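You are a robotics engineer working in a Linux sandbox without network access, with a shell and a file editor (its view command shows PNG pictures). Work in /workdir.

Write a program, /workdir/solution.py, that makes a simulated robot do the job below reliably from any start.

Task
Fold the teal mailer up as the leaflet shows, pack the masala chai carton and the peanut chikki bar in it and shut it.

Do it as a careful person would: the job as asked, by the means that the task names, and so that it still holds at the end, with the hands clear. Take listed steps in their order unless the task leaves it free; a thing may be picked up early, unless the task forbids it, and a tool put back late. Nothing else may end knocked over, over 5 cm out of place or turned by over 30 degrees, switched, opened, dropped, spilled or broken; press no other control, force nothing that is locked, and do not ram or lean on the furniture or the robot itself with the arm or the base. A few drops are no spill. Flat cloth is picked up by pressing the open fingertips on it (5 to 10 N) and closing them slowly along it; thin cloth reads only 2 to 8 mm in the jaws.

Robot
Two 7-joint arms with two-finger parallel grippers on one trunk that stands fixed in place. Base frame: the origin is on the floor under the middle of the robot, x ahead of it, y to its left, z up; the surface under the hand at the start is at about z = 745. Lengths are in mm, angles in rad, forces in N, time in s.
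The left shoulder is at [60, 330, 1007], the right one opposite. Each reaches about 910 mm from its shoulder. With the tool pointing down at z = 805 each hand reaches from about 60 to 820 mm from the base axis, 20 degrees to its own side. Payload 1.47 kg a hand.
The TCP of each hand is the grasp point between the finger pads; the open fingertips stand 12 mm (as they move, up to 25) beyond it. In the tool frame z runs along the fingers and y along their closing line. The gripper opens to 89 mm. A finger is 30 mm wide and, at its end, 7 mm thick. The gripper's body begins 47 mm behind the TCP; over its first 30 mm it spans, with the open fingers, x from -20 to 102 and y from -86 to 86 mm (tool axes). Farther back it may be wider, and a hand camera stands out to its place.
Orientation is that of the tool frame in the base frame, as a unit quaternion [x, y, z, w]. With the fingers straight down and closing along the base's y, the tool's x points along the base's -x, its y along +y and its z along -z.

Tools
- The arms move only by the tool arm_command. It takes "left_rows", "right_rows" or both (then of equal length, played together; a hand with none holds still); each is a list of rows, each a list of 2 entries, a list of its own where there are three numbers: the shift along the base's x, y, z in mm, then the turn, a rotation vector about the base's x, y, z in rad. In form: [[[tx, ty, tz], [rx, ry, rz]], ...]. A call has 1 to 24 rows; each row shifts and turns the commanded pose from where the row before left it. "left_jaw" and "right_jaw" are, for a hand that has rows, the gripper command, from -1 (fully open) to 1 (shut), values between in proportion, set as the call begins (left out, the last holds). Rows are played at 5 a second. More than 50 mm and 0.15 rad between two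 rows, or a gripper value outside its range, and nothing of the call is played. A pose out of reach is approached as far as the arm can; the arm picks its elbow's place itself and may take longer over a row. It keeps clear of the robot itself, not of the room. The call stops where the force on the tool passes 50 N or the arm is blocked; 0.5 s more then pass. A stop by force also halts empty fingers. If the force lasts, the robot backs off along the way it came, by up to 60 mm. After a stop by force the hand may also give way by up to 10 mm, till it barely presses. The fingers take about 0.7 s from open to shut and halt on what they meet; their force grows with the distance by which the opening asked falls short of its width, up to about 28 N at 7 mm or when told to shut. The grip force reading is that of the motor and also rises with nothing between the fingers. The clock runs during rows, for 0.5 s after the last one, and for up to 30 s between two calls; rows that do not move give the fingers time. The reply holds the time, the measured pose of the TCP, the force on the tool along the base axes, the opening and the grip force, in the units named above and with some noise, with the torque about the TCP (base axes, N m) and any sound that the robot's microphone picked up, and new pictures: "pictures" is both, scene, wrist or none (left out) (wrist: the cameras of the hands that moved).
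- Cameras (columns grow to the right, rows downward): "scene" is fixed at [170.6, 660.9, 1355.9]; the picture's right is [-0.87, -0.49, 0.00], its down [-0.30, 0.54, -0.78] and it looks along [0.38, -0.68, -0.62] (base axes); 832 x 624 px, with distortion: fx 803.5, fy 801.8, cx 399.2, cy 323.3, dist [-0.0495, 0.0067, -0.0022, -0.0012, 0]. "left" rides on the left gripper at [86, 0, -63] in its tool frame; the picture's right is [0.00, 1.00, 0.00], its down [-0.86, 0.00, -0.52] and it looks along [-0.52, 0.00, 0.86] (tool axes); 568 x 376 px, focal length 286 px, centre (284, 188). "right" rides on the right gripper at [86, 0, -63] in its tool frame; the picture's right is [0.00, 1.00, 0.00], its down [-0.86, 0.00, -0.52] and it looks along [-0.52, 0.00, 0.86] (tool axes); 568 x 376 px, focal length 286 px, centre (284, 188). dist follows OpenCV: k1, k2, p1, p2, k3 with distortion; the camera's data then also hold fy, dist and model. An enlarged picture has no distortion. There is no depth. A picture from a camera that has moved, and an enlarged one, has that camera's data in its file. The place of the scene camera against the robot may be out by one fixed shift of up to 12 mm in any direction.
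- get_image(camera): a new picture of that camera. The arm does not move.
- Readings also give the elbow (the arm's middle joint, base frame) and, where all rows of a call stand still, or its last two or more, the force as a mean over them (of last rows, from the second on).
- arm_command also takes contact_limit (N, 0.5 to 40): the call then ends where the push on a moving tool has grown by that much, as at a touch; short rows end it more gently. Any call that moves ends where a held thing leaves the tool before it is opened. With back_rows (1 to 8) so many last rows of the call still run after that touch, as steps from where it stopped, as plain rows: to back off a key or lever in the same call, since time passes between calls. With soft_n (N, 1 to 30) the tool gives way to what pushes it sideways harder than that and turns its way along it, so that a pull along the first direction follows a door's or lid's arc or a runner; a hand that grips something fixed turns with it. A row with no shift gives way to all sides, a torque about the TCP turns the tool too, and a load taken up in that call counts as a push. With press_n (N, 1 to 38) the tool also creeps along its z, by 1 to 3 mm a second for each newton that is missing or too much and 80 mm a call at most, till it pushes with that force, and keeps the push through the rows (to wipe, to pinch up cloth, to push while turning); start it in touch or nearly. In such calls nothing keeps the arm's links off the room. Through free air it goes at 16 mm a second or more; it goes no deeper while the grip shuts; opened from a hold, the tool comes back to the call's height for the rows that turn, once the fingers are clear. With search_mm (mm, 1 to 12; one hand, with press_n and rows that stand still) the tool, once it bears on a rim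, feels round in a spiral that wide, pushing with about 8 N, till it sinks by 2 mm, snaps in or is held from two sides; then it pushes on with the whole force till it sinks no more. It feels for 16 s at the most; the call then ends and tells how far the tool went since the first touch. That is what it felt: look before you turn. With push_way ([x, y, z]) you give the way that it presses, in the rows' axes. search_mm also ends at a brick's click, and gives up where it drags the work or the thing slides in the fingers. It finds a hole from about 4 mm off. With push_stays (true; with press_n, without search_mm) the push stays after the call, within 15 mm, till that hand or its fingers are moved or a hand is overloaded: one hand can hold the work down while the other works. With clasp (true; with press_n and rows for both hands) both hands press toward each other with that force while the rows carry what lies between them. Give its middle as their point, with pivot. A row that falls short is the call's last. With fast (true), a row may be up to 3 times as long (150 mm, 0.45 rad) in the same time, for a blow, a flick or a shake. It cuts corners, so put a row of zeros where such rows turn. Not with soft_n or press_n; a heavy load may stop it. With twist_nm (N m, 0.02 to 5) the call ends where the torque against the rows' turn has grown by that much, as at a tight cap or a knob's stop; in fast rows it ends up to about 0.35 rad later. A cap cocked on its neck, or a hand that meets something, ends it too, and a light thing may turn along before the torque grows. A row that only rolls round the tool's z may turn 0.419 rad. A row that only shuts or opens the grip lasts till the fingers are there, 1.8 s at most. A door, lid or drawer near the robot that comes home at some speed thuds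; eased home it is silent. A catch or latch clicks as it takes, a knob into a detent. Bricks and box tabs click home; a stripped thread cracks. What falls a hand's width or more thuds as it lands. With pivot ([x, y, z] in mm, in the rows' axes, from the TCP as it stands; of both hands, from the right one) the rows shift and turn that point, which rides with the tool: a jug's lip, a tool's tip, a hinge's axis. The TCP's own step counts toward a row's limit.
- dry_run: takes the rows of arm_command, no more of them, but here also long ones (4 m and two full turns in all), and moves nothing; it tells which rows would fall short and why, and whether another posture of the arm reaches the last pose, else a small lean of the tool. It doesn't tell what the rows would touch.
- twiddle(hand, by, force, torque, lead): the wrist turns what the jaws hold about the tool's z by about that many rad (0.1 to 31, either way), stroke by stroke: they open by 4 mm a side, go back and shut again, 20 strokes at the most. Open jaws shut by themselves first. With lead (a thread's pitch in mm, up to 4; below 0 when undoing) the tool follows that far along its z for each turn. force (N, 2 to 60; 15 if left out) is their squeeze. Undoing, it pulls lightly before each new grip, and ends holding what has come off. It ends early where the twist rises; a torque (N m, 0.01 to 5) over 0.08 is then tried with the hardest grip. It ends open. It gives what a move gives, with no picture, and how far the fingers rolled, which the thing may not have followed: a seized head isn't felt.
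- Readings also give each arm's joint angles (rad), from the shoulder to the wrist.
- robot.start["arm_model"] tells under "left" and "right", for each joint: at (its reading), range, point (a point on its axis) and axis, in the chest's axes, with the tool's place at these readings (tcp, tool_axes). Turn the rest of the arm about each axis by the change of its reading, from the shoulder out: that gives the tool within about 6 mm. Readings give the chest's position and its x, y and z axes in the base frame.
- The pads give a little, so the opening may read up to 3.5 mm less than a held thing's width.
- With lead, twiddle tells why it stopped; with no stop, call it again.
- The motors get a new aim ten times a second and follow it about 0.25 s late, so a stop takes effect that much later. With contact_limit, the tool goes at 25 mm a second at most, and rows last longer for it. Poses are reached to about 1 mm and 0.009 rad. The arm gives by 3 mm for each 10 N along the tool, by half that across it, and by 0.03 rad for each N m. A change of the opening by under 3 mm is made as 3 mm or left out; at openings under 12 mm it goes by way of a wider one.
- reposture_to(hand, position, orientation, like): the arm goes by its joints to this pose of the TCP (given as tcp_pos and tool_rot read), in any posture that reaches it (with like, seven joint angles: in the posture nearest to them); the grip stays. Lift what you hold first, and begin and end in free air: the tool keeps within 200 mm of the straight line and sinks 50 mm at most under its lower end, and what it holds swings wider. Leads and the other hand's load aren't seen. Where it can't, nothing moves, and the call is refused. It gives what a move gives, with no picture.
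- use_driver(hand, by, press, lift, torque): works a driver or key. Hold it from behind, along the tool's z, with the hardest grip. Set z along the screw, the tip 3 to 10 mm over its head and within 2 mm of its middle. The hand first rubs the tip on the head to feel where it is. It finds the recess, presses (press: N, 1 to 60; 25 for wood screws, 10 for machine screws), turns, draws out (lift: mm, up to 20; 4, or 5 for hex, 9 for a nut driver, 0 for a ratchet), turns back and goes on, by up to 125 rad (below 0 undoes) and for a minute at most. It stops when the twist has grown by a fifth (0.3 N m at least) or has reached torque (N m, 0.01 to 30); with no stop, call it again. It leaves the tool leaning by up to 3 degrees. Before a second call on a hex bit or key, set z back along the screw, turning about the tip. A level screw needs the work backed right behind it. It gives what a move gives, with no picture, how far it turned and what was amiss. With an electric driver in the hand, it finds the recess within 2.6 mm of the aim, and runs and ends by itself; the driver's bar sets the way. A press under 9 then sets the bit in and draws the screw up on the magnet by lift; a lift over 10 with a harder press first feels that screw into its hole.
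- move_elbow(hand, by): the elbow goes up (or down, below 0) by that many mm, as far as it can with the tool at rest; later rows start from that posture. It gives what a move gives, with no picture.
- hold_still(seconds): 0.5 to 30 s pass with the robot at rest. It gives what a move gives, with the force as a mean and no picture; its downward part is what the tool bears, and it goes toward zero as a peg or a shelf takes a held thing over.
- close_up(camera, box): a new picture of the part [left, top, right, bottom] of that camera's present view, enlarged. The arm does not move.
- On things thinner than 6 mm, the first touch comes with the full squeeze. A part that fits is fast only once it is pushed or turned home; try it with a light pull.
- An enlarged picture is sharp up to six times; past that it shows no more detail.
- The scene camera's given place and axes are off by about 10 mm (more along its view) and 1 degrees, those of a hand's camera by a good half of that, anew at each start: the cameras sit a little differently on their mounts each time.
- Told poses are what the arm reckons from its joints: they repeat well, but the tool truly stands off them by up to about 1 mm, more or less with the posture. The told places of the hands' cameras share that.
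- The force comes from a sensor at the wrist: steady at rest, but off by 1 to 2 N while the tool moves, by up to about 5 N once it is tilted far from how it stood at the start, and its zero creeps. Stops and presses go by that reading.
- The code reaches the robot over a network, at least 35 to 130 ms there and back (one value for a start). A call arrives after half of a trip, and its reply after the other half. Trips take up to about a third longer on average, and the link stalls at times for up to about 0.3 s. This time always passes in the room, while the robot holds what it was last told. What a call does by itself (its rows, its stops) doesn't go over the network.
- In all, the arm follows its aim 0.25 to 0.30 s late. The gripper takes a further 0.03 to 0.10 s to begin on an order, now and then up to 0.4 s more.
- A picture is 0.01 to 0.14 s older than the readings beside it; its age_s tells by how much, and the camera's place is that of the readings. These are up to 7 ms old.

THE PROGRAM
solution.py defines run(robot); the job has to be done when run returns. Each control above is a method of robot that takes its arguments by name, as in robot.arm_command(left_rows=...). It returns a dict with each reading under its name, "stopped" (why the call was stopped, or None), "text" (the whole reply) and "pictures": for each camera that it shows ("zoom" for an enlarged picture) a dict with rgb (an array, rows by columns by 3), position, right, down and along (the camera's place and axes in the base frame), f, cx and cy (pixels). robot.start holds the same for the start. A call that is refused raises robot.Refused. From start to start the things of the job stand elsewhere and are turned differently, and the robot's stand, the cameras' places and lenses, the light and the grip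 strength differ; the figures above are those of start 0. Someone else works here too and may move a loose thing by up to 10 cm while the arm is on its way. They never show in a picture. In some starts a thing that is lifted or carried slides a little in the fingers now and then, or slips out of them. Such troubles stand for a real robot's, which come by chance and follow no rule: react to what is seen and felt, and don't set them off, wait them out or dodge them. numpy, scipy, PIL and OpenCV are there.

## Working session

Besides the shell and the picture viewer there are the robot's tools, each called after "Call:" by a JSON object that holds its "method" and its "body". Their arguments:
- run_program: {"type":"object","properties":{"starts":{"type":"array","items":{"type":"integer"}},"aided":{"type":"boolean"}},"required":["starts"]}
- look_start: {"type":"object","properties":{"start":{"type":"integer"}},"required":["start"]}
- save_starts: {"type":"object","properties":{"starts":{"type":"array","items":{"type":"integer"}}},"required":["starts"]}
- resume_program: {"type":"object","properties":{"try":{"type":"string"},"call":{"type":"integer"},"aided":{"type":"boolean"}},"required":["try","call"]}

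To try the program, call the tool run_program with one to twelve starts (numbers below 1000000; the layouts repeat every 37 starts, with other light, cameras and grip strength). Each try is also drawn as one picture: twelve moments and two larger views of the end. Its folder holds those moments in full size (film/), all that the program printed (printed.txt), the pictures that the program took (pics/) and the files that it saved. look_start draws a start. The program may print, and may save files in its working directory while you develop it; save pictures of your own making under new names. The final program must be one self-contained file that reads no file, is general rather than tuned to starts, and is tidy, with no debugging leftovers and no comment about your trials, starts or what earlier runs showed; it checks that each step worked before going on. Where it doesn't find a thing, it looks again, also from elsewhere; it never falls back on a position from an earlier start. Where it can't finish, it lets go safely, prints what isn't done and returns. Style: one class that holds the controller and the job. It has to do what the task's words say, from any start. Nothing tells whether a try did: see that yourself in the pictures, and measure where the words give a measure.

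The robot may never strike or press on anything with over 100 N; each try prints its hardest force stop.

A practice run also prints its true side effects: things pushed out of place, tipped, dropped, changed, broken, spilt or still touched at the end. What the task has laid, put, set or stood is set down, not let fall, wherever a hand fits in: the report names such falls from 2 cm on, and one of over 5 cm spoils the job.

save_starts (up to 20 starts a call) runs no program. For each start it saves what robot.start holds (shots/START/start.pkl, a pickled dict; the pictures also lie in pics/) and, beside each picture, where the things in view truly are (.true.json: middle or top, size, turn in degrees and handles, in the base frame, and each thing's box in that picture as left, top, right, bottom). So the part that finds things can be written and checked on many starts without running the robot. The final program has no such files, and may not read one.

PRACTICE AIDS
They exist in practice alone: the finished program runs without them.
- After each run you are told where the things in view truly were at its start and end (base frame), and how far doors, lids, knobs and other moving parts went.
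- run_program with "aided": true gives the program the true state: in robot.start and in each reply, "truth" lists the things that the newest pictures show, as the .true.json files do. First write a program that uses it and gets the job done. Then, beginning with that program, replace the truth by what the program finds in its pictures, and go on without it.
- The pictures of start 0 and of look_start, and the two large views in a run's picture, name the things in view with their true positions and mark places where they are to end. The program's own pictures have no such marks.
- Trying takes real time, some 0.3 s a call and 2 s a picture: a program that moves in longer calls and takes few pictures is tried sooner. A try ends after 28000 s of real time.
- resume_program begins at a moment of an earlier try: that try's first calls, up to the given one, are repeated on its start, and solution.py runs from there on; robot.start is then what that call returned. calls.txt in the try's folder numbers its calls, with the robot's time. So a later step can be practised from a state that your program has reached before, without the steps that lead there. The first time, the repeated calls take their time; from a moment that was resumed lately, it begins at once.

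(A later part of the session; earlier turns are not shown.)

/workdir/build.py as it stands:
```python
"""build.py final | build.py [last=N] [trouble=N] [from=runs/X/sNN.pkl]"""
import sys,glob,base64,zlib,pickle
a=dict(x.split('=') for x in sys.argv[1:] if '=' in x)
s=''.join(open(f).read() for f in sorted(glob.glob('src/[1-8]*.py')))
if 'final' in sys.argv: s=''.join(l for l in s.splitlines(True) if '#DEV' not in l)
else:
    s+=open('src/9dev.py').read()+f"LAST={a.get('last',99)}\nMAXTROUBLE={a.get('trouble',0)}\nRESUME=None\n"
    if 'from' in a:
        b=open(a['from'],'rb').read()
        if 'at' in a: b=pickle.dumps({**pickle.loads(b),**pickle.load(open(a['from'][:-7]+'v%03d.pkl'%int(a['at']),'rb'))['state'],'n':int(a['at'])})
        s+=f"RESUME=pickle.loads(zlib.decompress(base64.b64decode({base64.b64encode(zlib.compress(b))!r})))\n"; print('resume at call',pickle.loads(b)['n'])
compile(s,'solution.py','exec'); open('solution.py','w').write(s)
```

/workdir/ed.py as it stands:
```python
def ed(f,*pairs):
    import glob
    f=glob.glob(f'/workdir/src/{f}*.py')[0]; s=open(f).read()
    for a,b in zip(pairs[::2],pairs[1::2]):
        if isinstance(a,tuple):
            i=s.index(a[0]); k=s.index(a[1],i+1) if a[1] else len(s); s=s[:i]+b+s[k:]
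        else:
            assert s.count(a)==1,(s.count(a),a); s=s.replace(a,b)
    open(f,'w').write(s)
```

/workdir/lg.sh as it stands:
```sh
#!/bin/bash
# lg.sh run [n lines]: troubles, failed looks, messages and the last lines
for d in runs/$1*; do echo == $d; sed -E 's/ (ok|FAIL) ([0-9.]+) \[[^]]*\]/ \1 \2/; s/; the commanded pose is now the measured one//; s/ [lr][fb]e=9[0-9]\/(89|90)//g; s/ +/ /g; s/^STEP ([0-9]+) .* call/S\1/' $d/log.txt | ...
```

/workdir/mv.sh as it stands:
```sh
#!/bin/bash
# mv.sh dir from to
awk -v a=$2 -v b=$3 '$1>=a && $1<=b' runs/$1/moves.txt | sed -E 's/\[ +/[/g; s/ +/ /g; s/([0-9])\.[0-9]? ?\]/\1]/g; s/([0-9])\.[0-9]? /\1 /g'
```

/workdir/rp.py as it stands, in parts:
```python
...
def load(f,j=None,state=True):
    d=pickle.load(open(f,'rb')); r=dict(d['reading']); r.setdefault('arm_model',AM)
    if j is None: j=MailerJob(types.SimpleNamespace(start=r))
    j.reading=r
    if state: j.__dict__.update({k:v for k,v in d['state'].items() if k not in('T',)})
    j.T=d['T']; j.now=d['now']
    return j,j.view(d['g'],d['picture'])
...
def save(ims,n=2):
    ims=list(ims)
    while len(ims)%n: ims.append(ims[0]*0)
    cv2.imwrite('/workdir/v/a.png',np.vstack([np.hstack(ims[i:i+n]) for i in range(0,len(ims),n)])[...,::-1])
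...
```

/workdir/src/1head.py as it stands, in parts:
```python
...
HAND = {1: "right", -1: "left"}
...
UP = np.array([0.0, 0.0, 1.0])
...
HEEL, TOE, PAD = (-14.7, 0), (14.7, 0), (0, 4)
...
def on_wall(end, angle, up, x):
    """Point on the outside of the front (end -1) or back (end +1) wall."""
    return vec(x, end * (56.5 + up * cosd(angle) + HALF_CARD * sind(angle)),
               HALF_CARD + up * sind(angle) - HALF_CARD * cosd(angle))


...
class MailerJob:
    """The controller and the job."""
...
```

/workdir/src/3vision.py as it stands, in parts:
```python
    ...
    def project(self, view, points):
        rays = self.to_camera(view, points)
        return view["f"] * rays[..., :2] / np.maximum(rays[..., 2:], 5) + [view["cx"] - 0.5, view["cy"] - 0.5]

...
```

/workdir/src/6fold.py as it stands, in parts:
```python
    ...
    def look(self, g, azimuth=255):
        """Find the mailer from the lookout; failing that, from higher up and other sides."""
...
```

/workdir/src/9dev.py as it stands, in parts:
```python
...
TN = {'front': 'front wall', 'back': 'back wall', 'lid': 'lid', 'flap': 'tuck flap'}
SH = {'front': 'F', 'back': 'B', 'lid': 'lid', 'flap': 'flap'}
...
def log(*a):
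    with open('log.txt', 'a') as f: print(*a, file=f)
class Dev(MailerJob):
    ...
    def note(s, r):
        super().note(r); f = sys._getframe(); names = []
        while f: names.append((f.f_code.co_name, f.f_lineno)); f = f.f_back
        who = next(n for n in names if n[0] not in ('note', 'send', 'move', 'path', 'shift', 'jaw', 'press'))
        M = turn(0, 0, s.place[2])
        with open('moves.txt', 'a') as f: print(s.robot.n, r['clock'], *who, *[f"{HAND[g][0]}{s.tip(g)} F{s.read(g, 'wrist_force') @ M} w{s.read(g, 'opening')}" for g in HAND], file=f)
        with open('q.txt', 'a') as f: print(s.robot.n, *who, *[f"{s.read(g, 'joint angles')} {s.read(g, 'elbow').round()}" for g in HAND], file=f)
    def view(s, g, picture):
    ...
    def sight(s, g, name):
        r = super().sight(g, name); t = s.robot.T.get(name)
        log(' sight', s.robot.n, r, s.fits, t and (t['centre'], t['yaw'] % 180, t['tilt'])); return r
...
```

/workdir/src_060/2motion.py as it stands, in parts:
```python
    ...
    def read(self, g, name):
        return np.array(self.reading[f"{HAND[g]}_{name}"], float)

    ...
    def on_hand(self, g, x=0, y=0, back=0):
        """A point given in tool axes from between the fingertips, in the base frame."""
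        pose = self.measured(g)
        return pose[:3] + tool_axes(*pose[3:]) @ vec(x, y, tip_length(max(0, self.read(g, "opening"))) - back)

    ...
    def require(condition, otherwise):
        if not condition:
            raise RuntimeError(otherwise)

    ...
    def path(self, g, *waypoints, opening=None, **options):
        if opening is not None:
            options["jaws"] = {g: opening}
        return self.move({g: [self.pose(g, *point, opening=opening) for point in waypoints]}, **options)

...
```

```bash
cd /workdir && python3 - <<'E'
s=open('src/9dev.py').read()
s=s.replace("""        with open('q.txt', 'a')""","""        if who[0] in PROBE:
            T = {}
            for cam in ('scene', 'left', 'right'): s.robot.get_image(camera=cam); T.update({k: s.robot.T[k] for k in s.robot.now})
            log('  probe', s.robot.n - 3, who, T.get('teal mailer', {}).get('tilt'), *[f"{SH[k]}={T['teal mailer ' + TN[k]]['now']:.1f}" for k in TN if 'teal mailer ' + TN[k] in T and abs(T['teal mailer ' + TN[k]]['now']) > 2])
        with open('q.txt', 'a')""")
open('src/9dev.py','w').write(s)
s=open('build.py').read()
s=s.replace('RESUME=None\\n"','RESUME=None\\nPROBE={a.get(\'probe\',\'\').split(\',\')}\\n"')
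open('build.py','w').write(s)
E
python3 build.py trouble=0 last=9 from=runs/060_start3/s09.pkl at=150 probe=straighten_back,lock_side
```

```text
resume at call 150
```

Call:
{"method": "resume_program", "body": {"try": "060_start3", "call": 150, "aided": true}}

```text
start 3: the program ran to its end; ended at 360 s after 82 calls; force stops 0; side effects: gift box front is still touched; picture: runs/063_start3/film.png
truly, at the start (base frame, mm): teal mailer middle [430.0, 121.0, 746.0], turned -80.0 degrees; masala chai carton middle [429.0, 418.0, 755.0], turned -45.0 degrees; teal mailer inside top [434.0, 122.0, 748.0], turned -80.0 degrees; peanut chikki bar middle [511.0, -142.0, 753.0], turned 32.0 degrees; teal mailer right inner wall middle [463.0, -70.0, 746.0], turned to 0.0 degrees (shut 90.0, open 0.0); teal mailer right wall top middle [457.0, -36.0, 746.0], turned to 0.0 degrees (shut 90.0, open 0.0); teal mailer left inner wall middle [397.0, 313.0, 746.0], turned to 0.0 degrees (shut 90.0, open 0.0); teal mailer right outer wall middle [451.0, -2.0, 746.0], turned to -0.0 degrees (shut 90.0, open 0.0); teal mailer left wall top middle [403.0, 279.0, 746.0], turned to 0.0 degrees (shut 90.0, open 0.0); teal mailer left outer wall middle [409.0, 245.0, 746.0], turned to -0.0 degrees (shut 90.0, open 0.0); teal mailer left back ear middle [496.0, 249.0, 746.0], turned to 0.0 degrees (shut 90.0, open 0.0); teal mailer right front ear middle [364.0, -7.0, 746.0], turned to -0.0 degrees (shut 90.0, open 0.0); teal mailer right back ear middle [535.0, 23.0, 746.0], turned to 0.0 degrees (shut 90.0, open 0.0); teal mailer left front ear middle [325.0, 220.0, 746.0], turned to -0.0 degrees (shut 90.0, open 0.0); teal mailer left lid wing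 middle [584.0, 255.0, 746.0], turned to 0.0 degrees (shut 90.0, open 0.0); teal mailer back wall middle [517.0, 136.0, 746.0], turned to -0.0 degrees (shut 90.0, open 0.0)
truly, at the end (base frame, mm): teal mailer middle [447.0, 132.0, 747.0], turned -75.0 degrees; masala chai carton middle [429.0, 418.0, 755.0], turned -45.0 degrees; teal mailer inside top [451.0, 133.0, 748.0], turned -75.0 degrees; peanut chikki bar middle [511.0, -142.0, 753.0], turned 32.0 degrees; teal mailer right front ear middle [440.0, 37.0, 777.0], turned to 89.3 degrees (shut 90.0, open 0.0); teal mailer front wall middle [392.0, 117.0, 778.0], turned to 89.7 degrees (shut 90.0, open 0.0); teal mailer right outer wall middle [480.0, 12.0, 747.0], turned to 0.4 degrees (shut 90.0, open 0.0); teal mailer right back ear middle [506.0, 56.0, 780.0], turned to 91.0 degrees (shut 90.0, open 0.0); teal mailer right wall top middle [489.0, -22.0, 747.0], turned to 1.2 degrees (shut 90.0, open 0.0); teal mailer back wall middle [506.0, 148.0, 778.0], turned to 80.5 degrees (shut 90.0, open 0.0); teal mailer left front ear middle [393.0, 211.0, 777.0], turned to 89.5 degrees (shut 90.0, open 0.0); teal mailer right inner wall middle [498.0, -55.0, 749.0], turned to 1.2 degrees (shut 90.0, open 0.0); teal mailer right lid wing middle [547.0, 50.0, 863.0], turned to 1.0 degrees (shut 90.0, open 0.0); teal mailer lid middle [520.0, 152.0, 863.0], turned to 0.5 degrees (shut 90.0, open 0.0); teal mailer left inner wall middle [420.0, 232.0, 813.0], turned to 69.6 degrees (shut 90.0, open 0.0); teal mailer left outer wall middle [417.0, 241.0, 772.0], turned to 51.8 degrees (shut 90.0, open 0.0)
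truly, parts that move: teal mailer right inner wall turns from 90 (shut) to 0 (open) degrees: 0 at the start, 0 to 1.3 on the way, 1.2 at the end; teal mailer right wall top turns from 90 (shut) to 0 (open) degrees: 0 at the start, 0 to 1.2 on the way, 1.2 at the end; teal mailer left inner wall turns from 90 (shut) to 0 (open) degrees: 0 at the start, 0 to 119.2 on the way, 69.6 at the end; teal mailer right outer wall turns from 90 (shut) to 0 (open) degrees: -0 at the start, -0 to 0.5 on the way, 0.4 at the end; teal mailer left wall top turns from 90 (shut) to 0 (open) degrees: 0 at the start, 0 to 60.4 on the way, 39.3 at the end; teal mailer left outer wall turns from 90 (shut) to 0 (open) degrees: -0 at the start, -0 to 90.5 on the way, 51.8 at the end; teal mailer left back ear turns from 90 (shut) to 0 (open) degrees: 0 at the start, 0 to 88.2 on the way, 88.2 at the end; teal mailer right front ear turns from 90 (shut) to 0 (open) degrees: -0 at the start, -0 to 89.3 on the way, 89.3 at the end
Trouble in rolling the left side wall: the tabs did not click in.
stopped at step 9
```

```bash
cd /workdir && ./lg.sh 063 30; ls runs/063_start3/pics | tail -22
```

```text
== runs/063_start3
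S9 S9 150 t 298.8
S9  look 151 l ok 0.84 [446.4 133. 285.2] err [ 1.1 0.3 -0.2 0. ] F=91/90 B=82/80 lO=52/52 lI=86/64
S9  probe 152 ('straighten_back', 960) 0 F=89.8 B=81.5 rfe=89.3 rbe=91.0 lfe=89.5 lbe=88.2 lT=39.3 lI=64.2
S9  probe 156 ('straighten_back', 962) 3 F=92.4 B=91.1 lid=8.0 rfe=89.3 rbe=91.0 lbe=88.2 lT=39.3 lI=64.7
S9  probe 160 ('straighten_back', 962) 3 F=92.4 B=91.1 lid=8.0 rfe=89.3 rbe=91.0 lT=39.3 lI=64.8
S9  probe 164 ('straighten_back', 963) 0 F=89.7 B=82.0 rfe=89.3 rbe=91.0 lfe=89.5 lT=39.3 lI=64.2
S9  look 169 l ok 0.85 [446.9 132.6 285.1] err [ 0.6 -0.1 -0.1 0. ] F=90/90 B=83/82 lO=52/52 lI=86/64
S9  probe 173 ('lock_side', 1007) 0 F=89.7 B=80.1 rfe=89.3 rbe=91.0 lfe=90.5 lO=89.4 lT=54.0 lI=88.1
S9  ! 177 ['stopped in row 4 (left hand): the held thing left the tool']
S9  probe 177 ('lock_side', 1007) 0 F=89.8 B=80.0 rfe=89.3 rbe=91.0 lfe=90.5 lO=89.4 lT=58.7 lI=95.7
S9  probe 181 ('lock_side', 1007) 0 F=89.8 B=80.0 rfe=89.3 rbe=91.0 lfe=90.5 lO=88.8 lT=59.1 lI=96.6
S9  probe 185 ('lock_side', 1007) 0 F=89.6 B=80.0 rfe=89.3 rbe=91.0 lfe=90.5 lO=89.0 lT=59.1 lI=99.1
S9  probe 189 ('lock_side', 1007) 0 F=89.6 B=80.3 rfe=89.3 rbe=91.0 lfe=89.5 lO=89.6 lT=59.5 lI=110.5
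S9  probe 193 ('lock_side', 1007) 0 F=89.7 B=81.2 rfe=89.3 rbe=91.0 lfe=89.9 lO=90.4 lT=60.4 lI=119.2
S9  probe 197 ('lock_side', 1011) 0 F=89.8 B=81.3 rfe=89.3 rbe=91.0 lfe=89.7 lO=90.2 lT=58.9 lI=117.5
S9  probe 201 ('lock_side', 1012) 0 F=89.7 B=81.5 rfe=89.3 rbe=91.0 lfe=89.6 lO=89.9 lT=59.4 lI=114.5
S9  probe 205 ('lock_side', 1013) 0 F=89.9 B=81.8 rfe=89.3 rbe=91.0 lfe=89.5 lO=89.8
S9  probe 209 ('lock_side', 1014) 0 F=89.9 B=81.9 rfe=89.3 rbe=91.0 lfe=89.7 lO=90.2
S9  probe 213 ('lock_side', 1015) 0 F=89.9 B=82.2 rfe=89.3 rbe=91.0 lfe=90.0 lO=90.4 lI=106.3
S9  probe 217 ('lock_side', 1016) 0 F=89.8 B=82.5 rfe=89.3 rbe=91.0 lfe=91.3 lO=90.5 lI=105.1
S9  probe 221 ('lock_side', 1017) 0 F=90.1 B=82.5 rfe=89.3 rbe=91.0 lfe=89.5 lO=89.8 lI=105.2
S9  probe 225 ('lock_side', 1018) 0 F=89.7 B=81.7 rfe=89.3 rbe=91.0 lfe=89.5 lO=51.8 lT=39.3 lI=69.6
S9  look 231 l ok 0.88 [446.6 133.3 285.2] err [ 1.4 0. -0.2 0. ] F=90/90 B=82/80 lO=52/52 lI=86/70
S9 TROUBLE 231 the tabs did not click in
252_scene.json
252_scene.png
253_left.json
253_left.png
254_right.json
254_right.png
256_scene.json
256_scene.png
257_left.json
257_left.png
258_right.json
258_right.png
260_scene.json
260_scene.png
261_left.json
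261_left.png
262_right.json
262_right.png
265_left.json
265_left.png
266_scene.json
266_scene.png
```

```bash
cd /workdir && python3 - <<'E'
s=open('build.py').read()
s=s.replace("compile(s,","if 'extra' in a: s+=open(a['extra']).read()\ncompile(s,")
open('build.py','w').write(s)
E
cat > x1.py <<'E'
_fb = Dev.fold_back
def fb(self, g):
    def behind(a, up, x, lower=0, lean=32):
        return on_wall(1, a, up, x) - lower * UP, 270, (lean, 0), TOE
    _fb(self, g)
    for end in (154, 159):
        self.path(g, *[(tip, 270, (38, 0)) for tip in [(200, 20, 140), (195, 135, 130), (100, 135, 130)]])
        self.path(g, behind(75, 132, 98), behind(90, 132, 98), behind(105, 128, 98), behind(120, 120, 90), step=25)
        def deep(): self.path(g, behind(end, 54, 60), step=8, dwell=20)
        self.path(g, behind(130, 100, 76), behind(138, 75, 68), behind(142, 58, 62), behind(end, 54, 60), step=8, dwell=16)
        deep()
        self.path(g, behind(140, 60, 64), behind(134, 80, 70), behind(128, 100, 80), behind(118, 122, 95),
                  behind(100, 128, 100), behind(85, 130, 103), behind(68, 130, 108),
                  ((200, 110, 130), 270, (32, 0)), ((200, 0, 140), 270, (20, 0)), step=25)
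        self.look(g); log('   lid', self.robot.T['teal mailer lid']['now'])
Dev.fold_back = fb
E
python3 build.py trouble=0 last=9 from=runs/060_start11/s04.pkl probe=deep extra=x1.py
```

```text
resume at call 59
```

Call:
{"method": "resume_program", "body": {"try": "060_start11", "call": 59, "aided": true}}

```text
start 11: the program ran to its end; ended at 180 s after 41 calls; force stops 1, the hardest at 50 N; side effects: none; picture: runs/064_start11/film.png
truly, at the start (base frame, mm): teal mailer middle [475.0, -18.0, 746.0], turned -109.0 degrees; masala chai carton middle [479.0, 277.0, 755.0], turned -63.0 degrees; teal mailer inside top [479.0, -19.0, 748.0], turned -109.0 degrees; peanut chikki bar middle [570.0, -272.0, 753.0], turned -136.0 degrees; teal mailer right lid wing middle [606.0, -174.0, 746.0], turned to 0.0 degrees (shut 90.0, open 0.0); teal mailer right back ear middle [519.0, -154.0, 746.0], turned to 0.0 degrees (shut 90.0, open 0.0); teal mailer right inner wall middle [412.0, -201.0, 746.0], turned to 0.0 degrees (shut 90.0, open 0.0); teal mailer right wall top middle [423.0, -169.0, 746.0], turned to 0.0 degrees (shut 90.0, open 0.0); teal mailer right outer wall middle [434.0, -136.0, 746.0], turned to -0.0 degrees (shut 90.0, open 0.0); teal mailer lid middle [640.0, -74.0, 746.0], turned to -0.0 degrees (shut 90.0, open 0.0); brass sev die middle [458.0, -519.0, 767.0], turned -13.0 degrees; teal mailer back wall middle [558.0, -46.0, 746.0], turned to -0.0 degrees (shut 90.0, open 0.0); teal mailer left front ear middle [430.0, 119.0, 746.0], turned to -0.0 degrees (shut 90.0, open 0.0); teal mailer tuck flap middle [718.0, -101.0, 746.0], turned to -0.0 degrees (shut 90.0, open 0.0); die rest middle [414.0,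 -509.0, 755.0], turned -103.0 degrees; steel gathiya die middle [369.0, -498.0, 767.0], turned -13.0 degrees
truly, at the end (base frame, mm): teal mailer middle [497.0, -26.0, 746.0], turned -105.0 degrees; masala chai carton middle [479.0, 277.0, 755.0], turned -63.0 degrees; teal mailer inside top [501.0, -27.0, 748.0], turned -105.0 degrees; peanut chikki bar middle [570.0, -272.0, 753.0], turned -136.0 degrees; teal mailer left lid wing middle [571.0, 64.0, 860.0], turned to -0.2 degrees (shut 90.0, open 0.0); teal mailer lid middle [544.0, -38.0, 860.0], turned to 30.1 degrees (shut 90.0, open 0.0); teal mailer tuck flap middle [517.0, -31.0, 938.0], turned to 0.0 degrees (shut 90.0, open 0.0); teal mailer left front ear middle [461.0, 102.0, 775.0], turned to -10.2 degrees (shut 90.0, open 0.0); teal mailer left back ear middle [593.0, 67.0, 775.0], turned to -18.4 degrees (shut 90.0, open 0.0); teal mailer left outer wall middle [529.0, 95.0, 747.0], turned to 0.0 degrees (shut 90.0, open 0.0); teal mailer left wall top middle [538.0, 129.0, 747.0], turned to -0.1 degrees (shut 90.0, open 0.0); teal mailer front wall middle [436.0, -10.0, 777.0], turned to 77.7 degrees (shut 90.0, open 0.0); teal mailer back wall middle [557.0, -41.0, 778.0], turned to 80.1 degrees (shut 90.0, open 0.0); teal mailer left inner wall middle [547.0, 162.0, 747.0], turned to 0.1 degrees (shut 90.0, open 0.0); teal mailer right lid wing middle [517.0, -140.0, 860.0], turned to 0.6 degrees (shut 90.0, open 0.0); teal mailer right front ear middle [403.0, -119.0, 775.0], turned to -10.2 degrees (shut 90.0, open 0.0)
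truly, parts that move: teal mailer right lid wing turns from 90 (shut) to 0 (open) degrees: 0 at the start, 0 to 3.7 on the way, 0.6 at the end; teal mailer right back ear turns from 90 (shut) to 0 (open) degrees: 0 at the start, -50.9 to 0.2 on the way, -24.4 at the end; teal mailer right inner wall turns from 90 (shut) to 0 (open) degrees: 0 at the start, 0 to 0 on the way, -0 at the end; teal mailer right wall top turns from 90 (shut) to 0 (open) degrees: 0 at the start, 0 to 0.1 on the way, 0.1 at the end; teal mailer right outer wall turns from 90 (shut) to 0 (open) degrees: -0 at the start, -0 to 1.7 on the way, 0 at the end; teal mailer lid turns from 90 (shut) to 0 (open) degrees: -0 at the start, -1.9 to 30.1 on the way, 30.1 at the end; teal mailer back wall turns from 90 (shut) to 0 (open) degrees: -0 at the start, -0 to 154 on the way, 80.1 at the end; teal mailer left front ear turns from 90 (shut) to 0 (open) degrees: -0 at the start, -26.2 to -0 on the way, -10.2 at the end
Trouble in folding in the right back ear: the arm was stopped (stopped in row 8 (left hand): the force on the tool passed its limit at 50 N (the readings are from after the stop); the commanded pose is now the measured one).
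stopped at step 5
```

```bash
cd /workdir && ./lg.sh 064 50 | sed -E 's/\[[^]]*\] err \[[^]]*\]//'; grep -E "deep|fold_back" runs/064_start11/moves.txt | cut -c1-110
```

```text
== runs/064_start11
S4 S4 59 t 93.3
S4  look 60 r ok 0.90  F=87/84 B=26/26
S4  look 70 r ok 0.90  F=86/84 B=87/86
S4  probe 75 ('deep', 1380) 0 F=83.8 B=148.2 rfe=-10.2 rbe=-28.0 lfe=-10.2 lbe=-28.0
S4  look 82 r ok 0.92  F=85/84 B=89/88
S4  lid 0.5
S4  probe 87 ('deep', 1380) 0 F=77.8 B=154.0 rfe=-10.2 rbe=-50.9 lfe=-10.2 lbe=-50.9
S4  look 94 r ok 0.77  F=86/78 B=93/92 lbe=-15/-24
S4  lid 0.3
S5 S5 94 t 173.1
S5  look 98 l ok 0.82  F=80/78 B=93/nan rbe=-3/-24
S5  ! 99 ['stopped in row 8 (left hand): the force on the tool passed its limit at 50 N (the readings are from after the stop)']
S5 TROUBLE 99 the arm was stopped (stopped in row 8 (left hand): the force on the tool passed its limit at 50 N (the readings are from after the stop))
61 97.2 fold_back 899 r[ 99.9 240.2  15.4] F[ 0.  -0.5 -0.2] w0.0 l[158.    8.5   3. ] F[ 0.4 -4.8 33.7] w0.0
62 99.6 fold_back 901 r[ 92.9 150.2 113.6] F[-0.4  0.6 -1. ] w0.0 l[158.    8.6   3. ] F[ 0.4 -4.3 32.9] w0.0
63 101.8 fold_back 904 r[ 90.1  12.2 106. ] F[-0.7  0.3  0.9] w0.0 l[158.    8.6   3. ] F[ 0.2 -4.6 33. ] w0.0
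64 107.1 fold_back 906 r[59.3 29.3 35. ] F[ 1.4  1.8 11.6] w0.0 l[159.3   8.6   3.2] F[-0.8 -3.8 32.5] w0.0
65 112.5 fold_back 906 r[59.2 28.7 33.8] F[1.  1.7 8.8] w0.0 l[159.3   8.6   3.2] F[-0.8 -3.9 32.6] w0.0
66 113.3 fold_back 906 r[59.3 28.6 33.8] F[0.8 1.6 8.6] w0.0 l[159.3   8.6   3.2] F[-0.9 -3.9 32.5] w0.0
67 117.9 fold_back 908 r[200.1   0.7 138.6] F[-0.5  0.2  0.1] w0.0 l[159.1   8.7   3.2] F[ 0.1 -2.8 32.1] w0.0
75 138.1 deep 1380 r[59.2 27.8 31.2] F[ 1.7  1.6 10.4] w0.0 l[157.5   7.6   3.2] F[ 0.1 -2.6 31.9] w0.0
87 165.4 deep 1380 r[59.1 25.5 26.8] F[ 1.5  1.9 10.4] w0.0 l[157.4   7.8   3.2] F[-0.1 -2.5 32.3] w0.0
```

```bash
cd /workdir && ./mv.sh 064_start11 92 100; grep look runs/064_start11/log.txt | cut -c1-100; ./mv.sh 060_start11 68 76; python3 - <<'E'
import cv2,glob,numpy as np
f=sorted(glob.glob('runs/064_start11/pics/*scene.png'))[-1]
a=cv2.imread(f); cv2.imwrite('v/a.png',a)
E
```

```text
92 171 park 743 r[137 -68 235] F[-0 -0 0] w0 l[157 7 3] F[0 -1 32] w0.0
93 173 repose 329 r[137 -67 234] F[0 0 0] w0 l[157 7 3] F[0 -2 32] w0.0
95 174 release 836 r[137 -66 234] F[0 0 0] w0 l[178 2 69] F[-0 -0 0] w0.0
96 176 park 743 r[137 -66 234] F[-0 0 0] w0 l[175 10 235] F[0 -0 0] w0.0
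97 178 repose 329 r[137 -67 234] F[-0 -0 0] w0 l[175 9 234] F[-0 -0 0] w0.0
99 180 hold 797 r[137 -66 234] F[0 0 -0] w0 l[60 20 99] F[0 -1 -1] w0.0
 look 60 r ok 0.90 [0.3 0.3 0.1] [479.6  -3.7 257. ] err [-1.7  0.   0.   0. ] F=87/84 B=26/26
 look 70 r ok 0.90 [0.3 0.3 0.1] [481.8  -2.6 257.3] err [-1.6 -0.2 -0.3  0. ] F=86/84 B=87/86
 look 82 r ok 0.92 [0.3 0.3 0.1] [481.6  -2.4 257.3] err [-1.5  0.  -0.3  0. ] F=85/84 B=89/88
 look 94 r ok 0.77 [0.3 0.3 0.1] [482.1  -2.1 257.2] err [-1.1 -0.4 -0.2  0. ] F=86/78 B=93/92 lbe=-
 look 98 l ok 0.82 [0.5 0.8 0.2] [481.4  -1.6 257.5] err [-0.5 -0.5  0.5  0. ] F=80/78 B=93/nan rbe=
69 122 park 708 r[137 -67 234] F[0 -0 -0] w0 l[157 8 3] F[0 -2 32] w0.0
70 123 release 786 r[136 -67 234] F[-0 0 -0] w0 l[178 2 70] F[0 -1 0] w0.0
71 125 park 708 r[136 -67 234] F[-0 0 0] w0 l[174 2 217] F[-0 -0 0] w0.0
72 127 repose 329 r[136 -67 234] F[-0 0 -0] w0 l[175 10 235] F[-0 -0 0] w0.0
74 129 hold 752 r[137 -66 234] F[0 -0 0] w0 l[22 -0 13] F[-0 -1 0] w0.0
75 131 hold 754 r[137 -66 234] F[0 -0 -0] w0 l[22 -1 9] F[0 -6 31] w0.0
76 132 park 708 r[136 -67 234] F[-0 -0 -0] w0 l[22 -1 9] F[0 -6 31] w0.0
```

View /workdir/v/a.png

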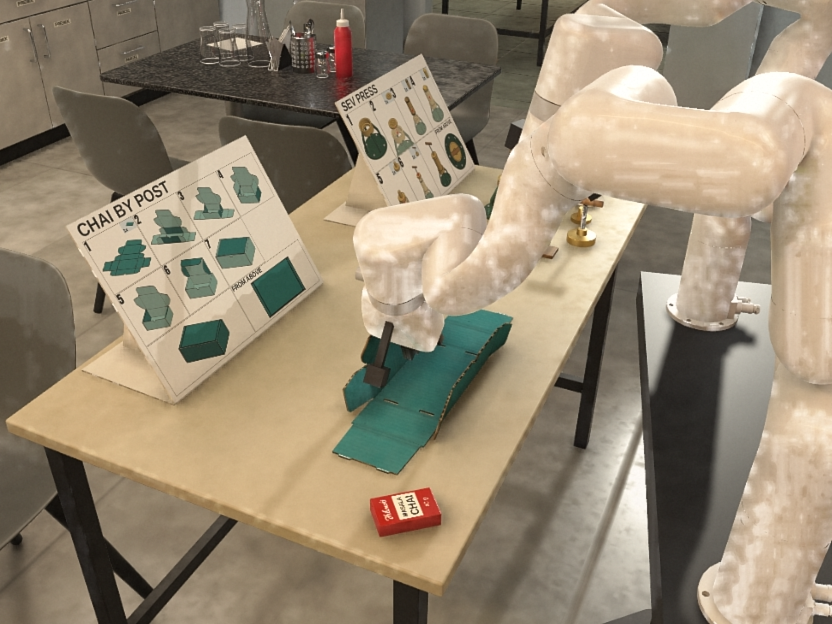

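```bash
cd /workdir && tail -3 runs/064_start11/q.txt; grep "^7[24] " runs/060_start11/q.txt; tail -3 runs/064_start11/calls.txt | cut -c1-900; python3 - <<'E'
import cv2,glob,numpy as np
fs=sorted(glob.glob('runs/064_start11/film/*')); print(fs[-4:])
a=cv2.imread(sorted(glob.glob('runs/064_start11/pics/*scene.png'))[-1])[170:490,300:560]
b=cv2.imread('runs/064_start11/film.png'); print(b.shape)
b=b[-b.shape[0]*45//100:]
cv2.imwrite('v/a.png',np.hstack([cv2.resize(a,(int(260*b.shape[0]/320),b.shape[0]),interpolation=cv2.INTER_CUBIC),b[:,b.shape[1]//2:]]))
E
```

```text
96 park 743 [ 0.7 -0.4 -0.   2.4 -0.2  1.  -1.9] [   4. -374. 1296.] [ 0.3  0.1 -0.2  1.9  0.6  1.3  0.1] [ 146.  318. 1292.]
97 repose 329 [ 0.7 -0.4 -0.   2.4 -0.2  1.1 -1.9] [   4. -374. 1296.] [ 0.1  0.1 -0.1  1.9  0.6  1.3  1.2] [ 146.  323. 1292.]
99 hold 797 [ 0.7 -0.4 -0.   2.4 -0.2  1.  -1.9] [   4. -374. 1296.] [0.2 0.2 0.1 2.1 0.7 0.7 1.2] [ 174.  294. 1280.]
72 repose 329 [ 0.7 -0.4 -0.   2.4 -0.2  1.1 -1.9] [   6. -373. 1297.] [ 0.5  0.1 -0.2  1.9  0.2  1.2  1.5] [ 128.  310. 1296.]
74 hold 752 [ 0.7 -0.4 -0.   2.4 -0.2  1.1 -1.9] [   6. -373. 1296.] [ 0.5  0.4 -0.   2.1  0.9  0.7  1.1] [ 212.  250. 1250.]
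98 178.2 s get_image
99 180.4 s arm_command
100 180.4 s get_image
['runs/064_start11/film/08_126s.png', 'runs/064_start11/film/09_146s.png', 'runs/064_start11/film/10_165s.png', 'runs/064_start11/film/11_180s.png']
(1000, 1280, 3)
```

View /workdir/v/a.png

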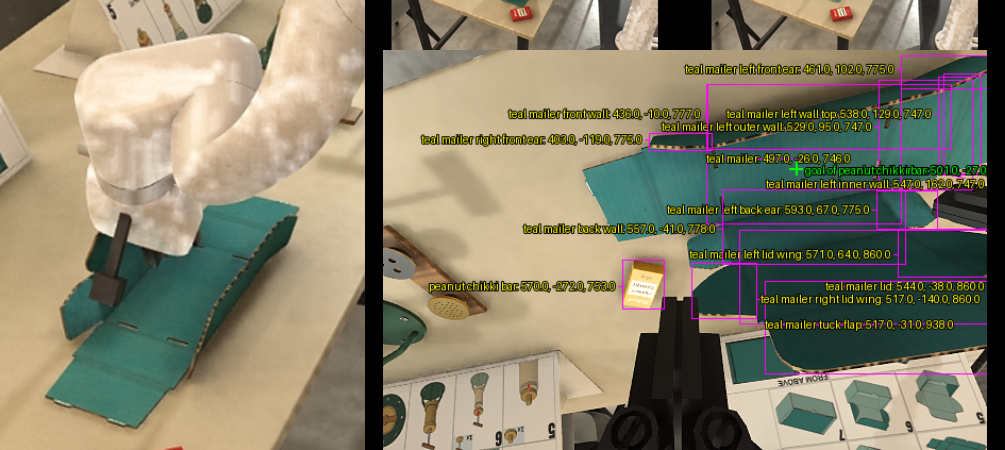

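```bash
cd /workdir && cat > t13.py <<'E'
from rp import *
ims=[]
for f,k in [('runs/060_start11/v077.pkl',3),('runs/061_start19/v230.pkl',3)]:
    j,v=load(f); g=-v['g']
    im=cv2.resize(np.uint8(v['rgb']),None,fx=k,fy=k,interpolation=cv2.INTER_CUBIC)
    for back,c in ((72,(255,0,255)),(102,(255,255,0)),(140,(0,255,0))):
        p=np.array([j.on_hand(g,x,y,back) for x,y in[(-30,-55),(30,-55),(30,55),(-30,55)]])
        cv2.polylines(im,[np.int32((j.project(v,p)+.5)*k)],True,c,1)
    ims.append(im[:,800:] if f.endswith('077.pkl') else im[:,400:1304])
save(ims)
E
python3 t13.py; ls runs/063_start3/pics/*scene.png | head -3; python3 - <<'E'
import pickle,cv2,numpy as np,types
exec(open('/workdir/rp.py').read())
s=pickle.load(open('shots/0/start.pkl','rb')); j=MailerJob(types.SimpleNamespace(start=s)); p=s['pictures']['scene']
v=dict(p,g=1,axes=np.array([p[k] for k in("right","down","along")]))
im=cv2.resize(p['rgb'],None,fx=2,fy=2,interpolation=cv2.INTER_CUBIC)
for g in HAND:
    for back,c in ((0,(255,0,0)),(72,(255,0,255)),(102,(255,255,0)),(140,(0,255,0))):
        q=np.array([j.on_hand(g,x,y,back) for x,y in([(-30,-55),(30,-55),(30,55),(-30,55)] if back else [(-15,-48),(15,-48),(15,48),(-15,48)])])
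        cv2.polylines(im,[np.int32((j.project(v,q)+.5)*2)],True,c,1)
cv2.imwrite('v/a.png',im[:750,500:1500,::-1])
E
```

```text
runs/063_start3/pics/187_scene.png
runs/063_start3/pics/191_scene.png
runs/063_start3/pics/195_scene.png
```

View /workdir/v/a.png

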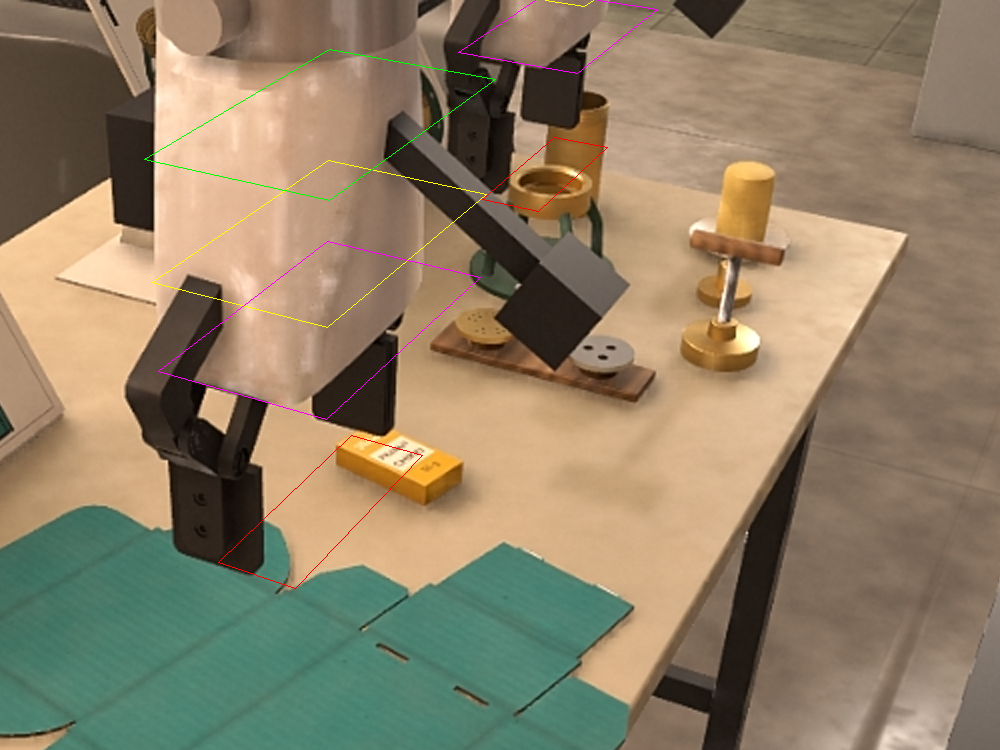

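```bash
cd /workdir && cat > e9.py <<'E'
from ed import ed
ed('1', '"floor": ((35, 0, 3), 12, 0, 30, TOE, 28)', '"floor": ((38, -9, 3), 12, 0, 26, TOE, 28)')
ed('6', 'behind(149, 54, 60)', 'behind(156, 54, 60)', 'self.require(self.folds["back"] > 78,', 'self.require(self.folds["back"] > 86,',
'''        self.folds["back"] = 88
''','''        self.folds["back"] = 89
''',
'''                  behind(65), behind(80), step=35)
        self.path(g, behind(100), step=10, dwell=35)''', '''                  behind(65), behind(80), step=35)
        self.path(g, behind(97), step=10, dwell=5)''', '"""Hold the back wall upright for a while, so', '"""Push the back wall upright, so')
ed('7', '''            self.sight(g, name)  #DEV
''', '')
E
python3 e9.py; python3 build.py trouble=3
```

```text
(no output)
```

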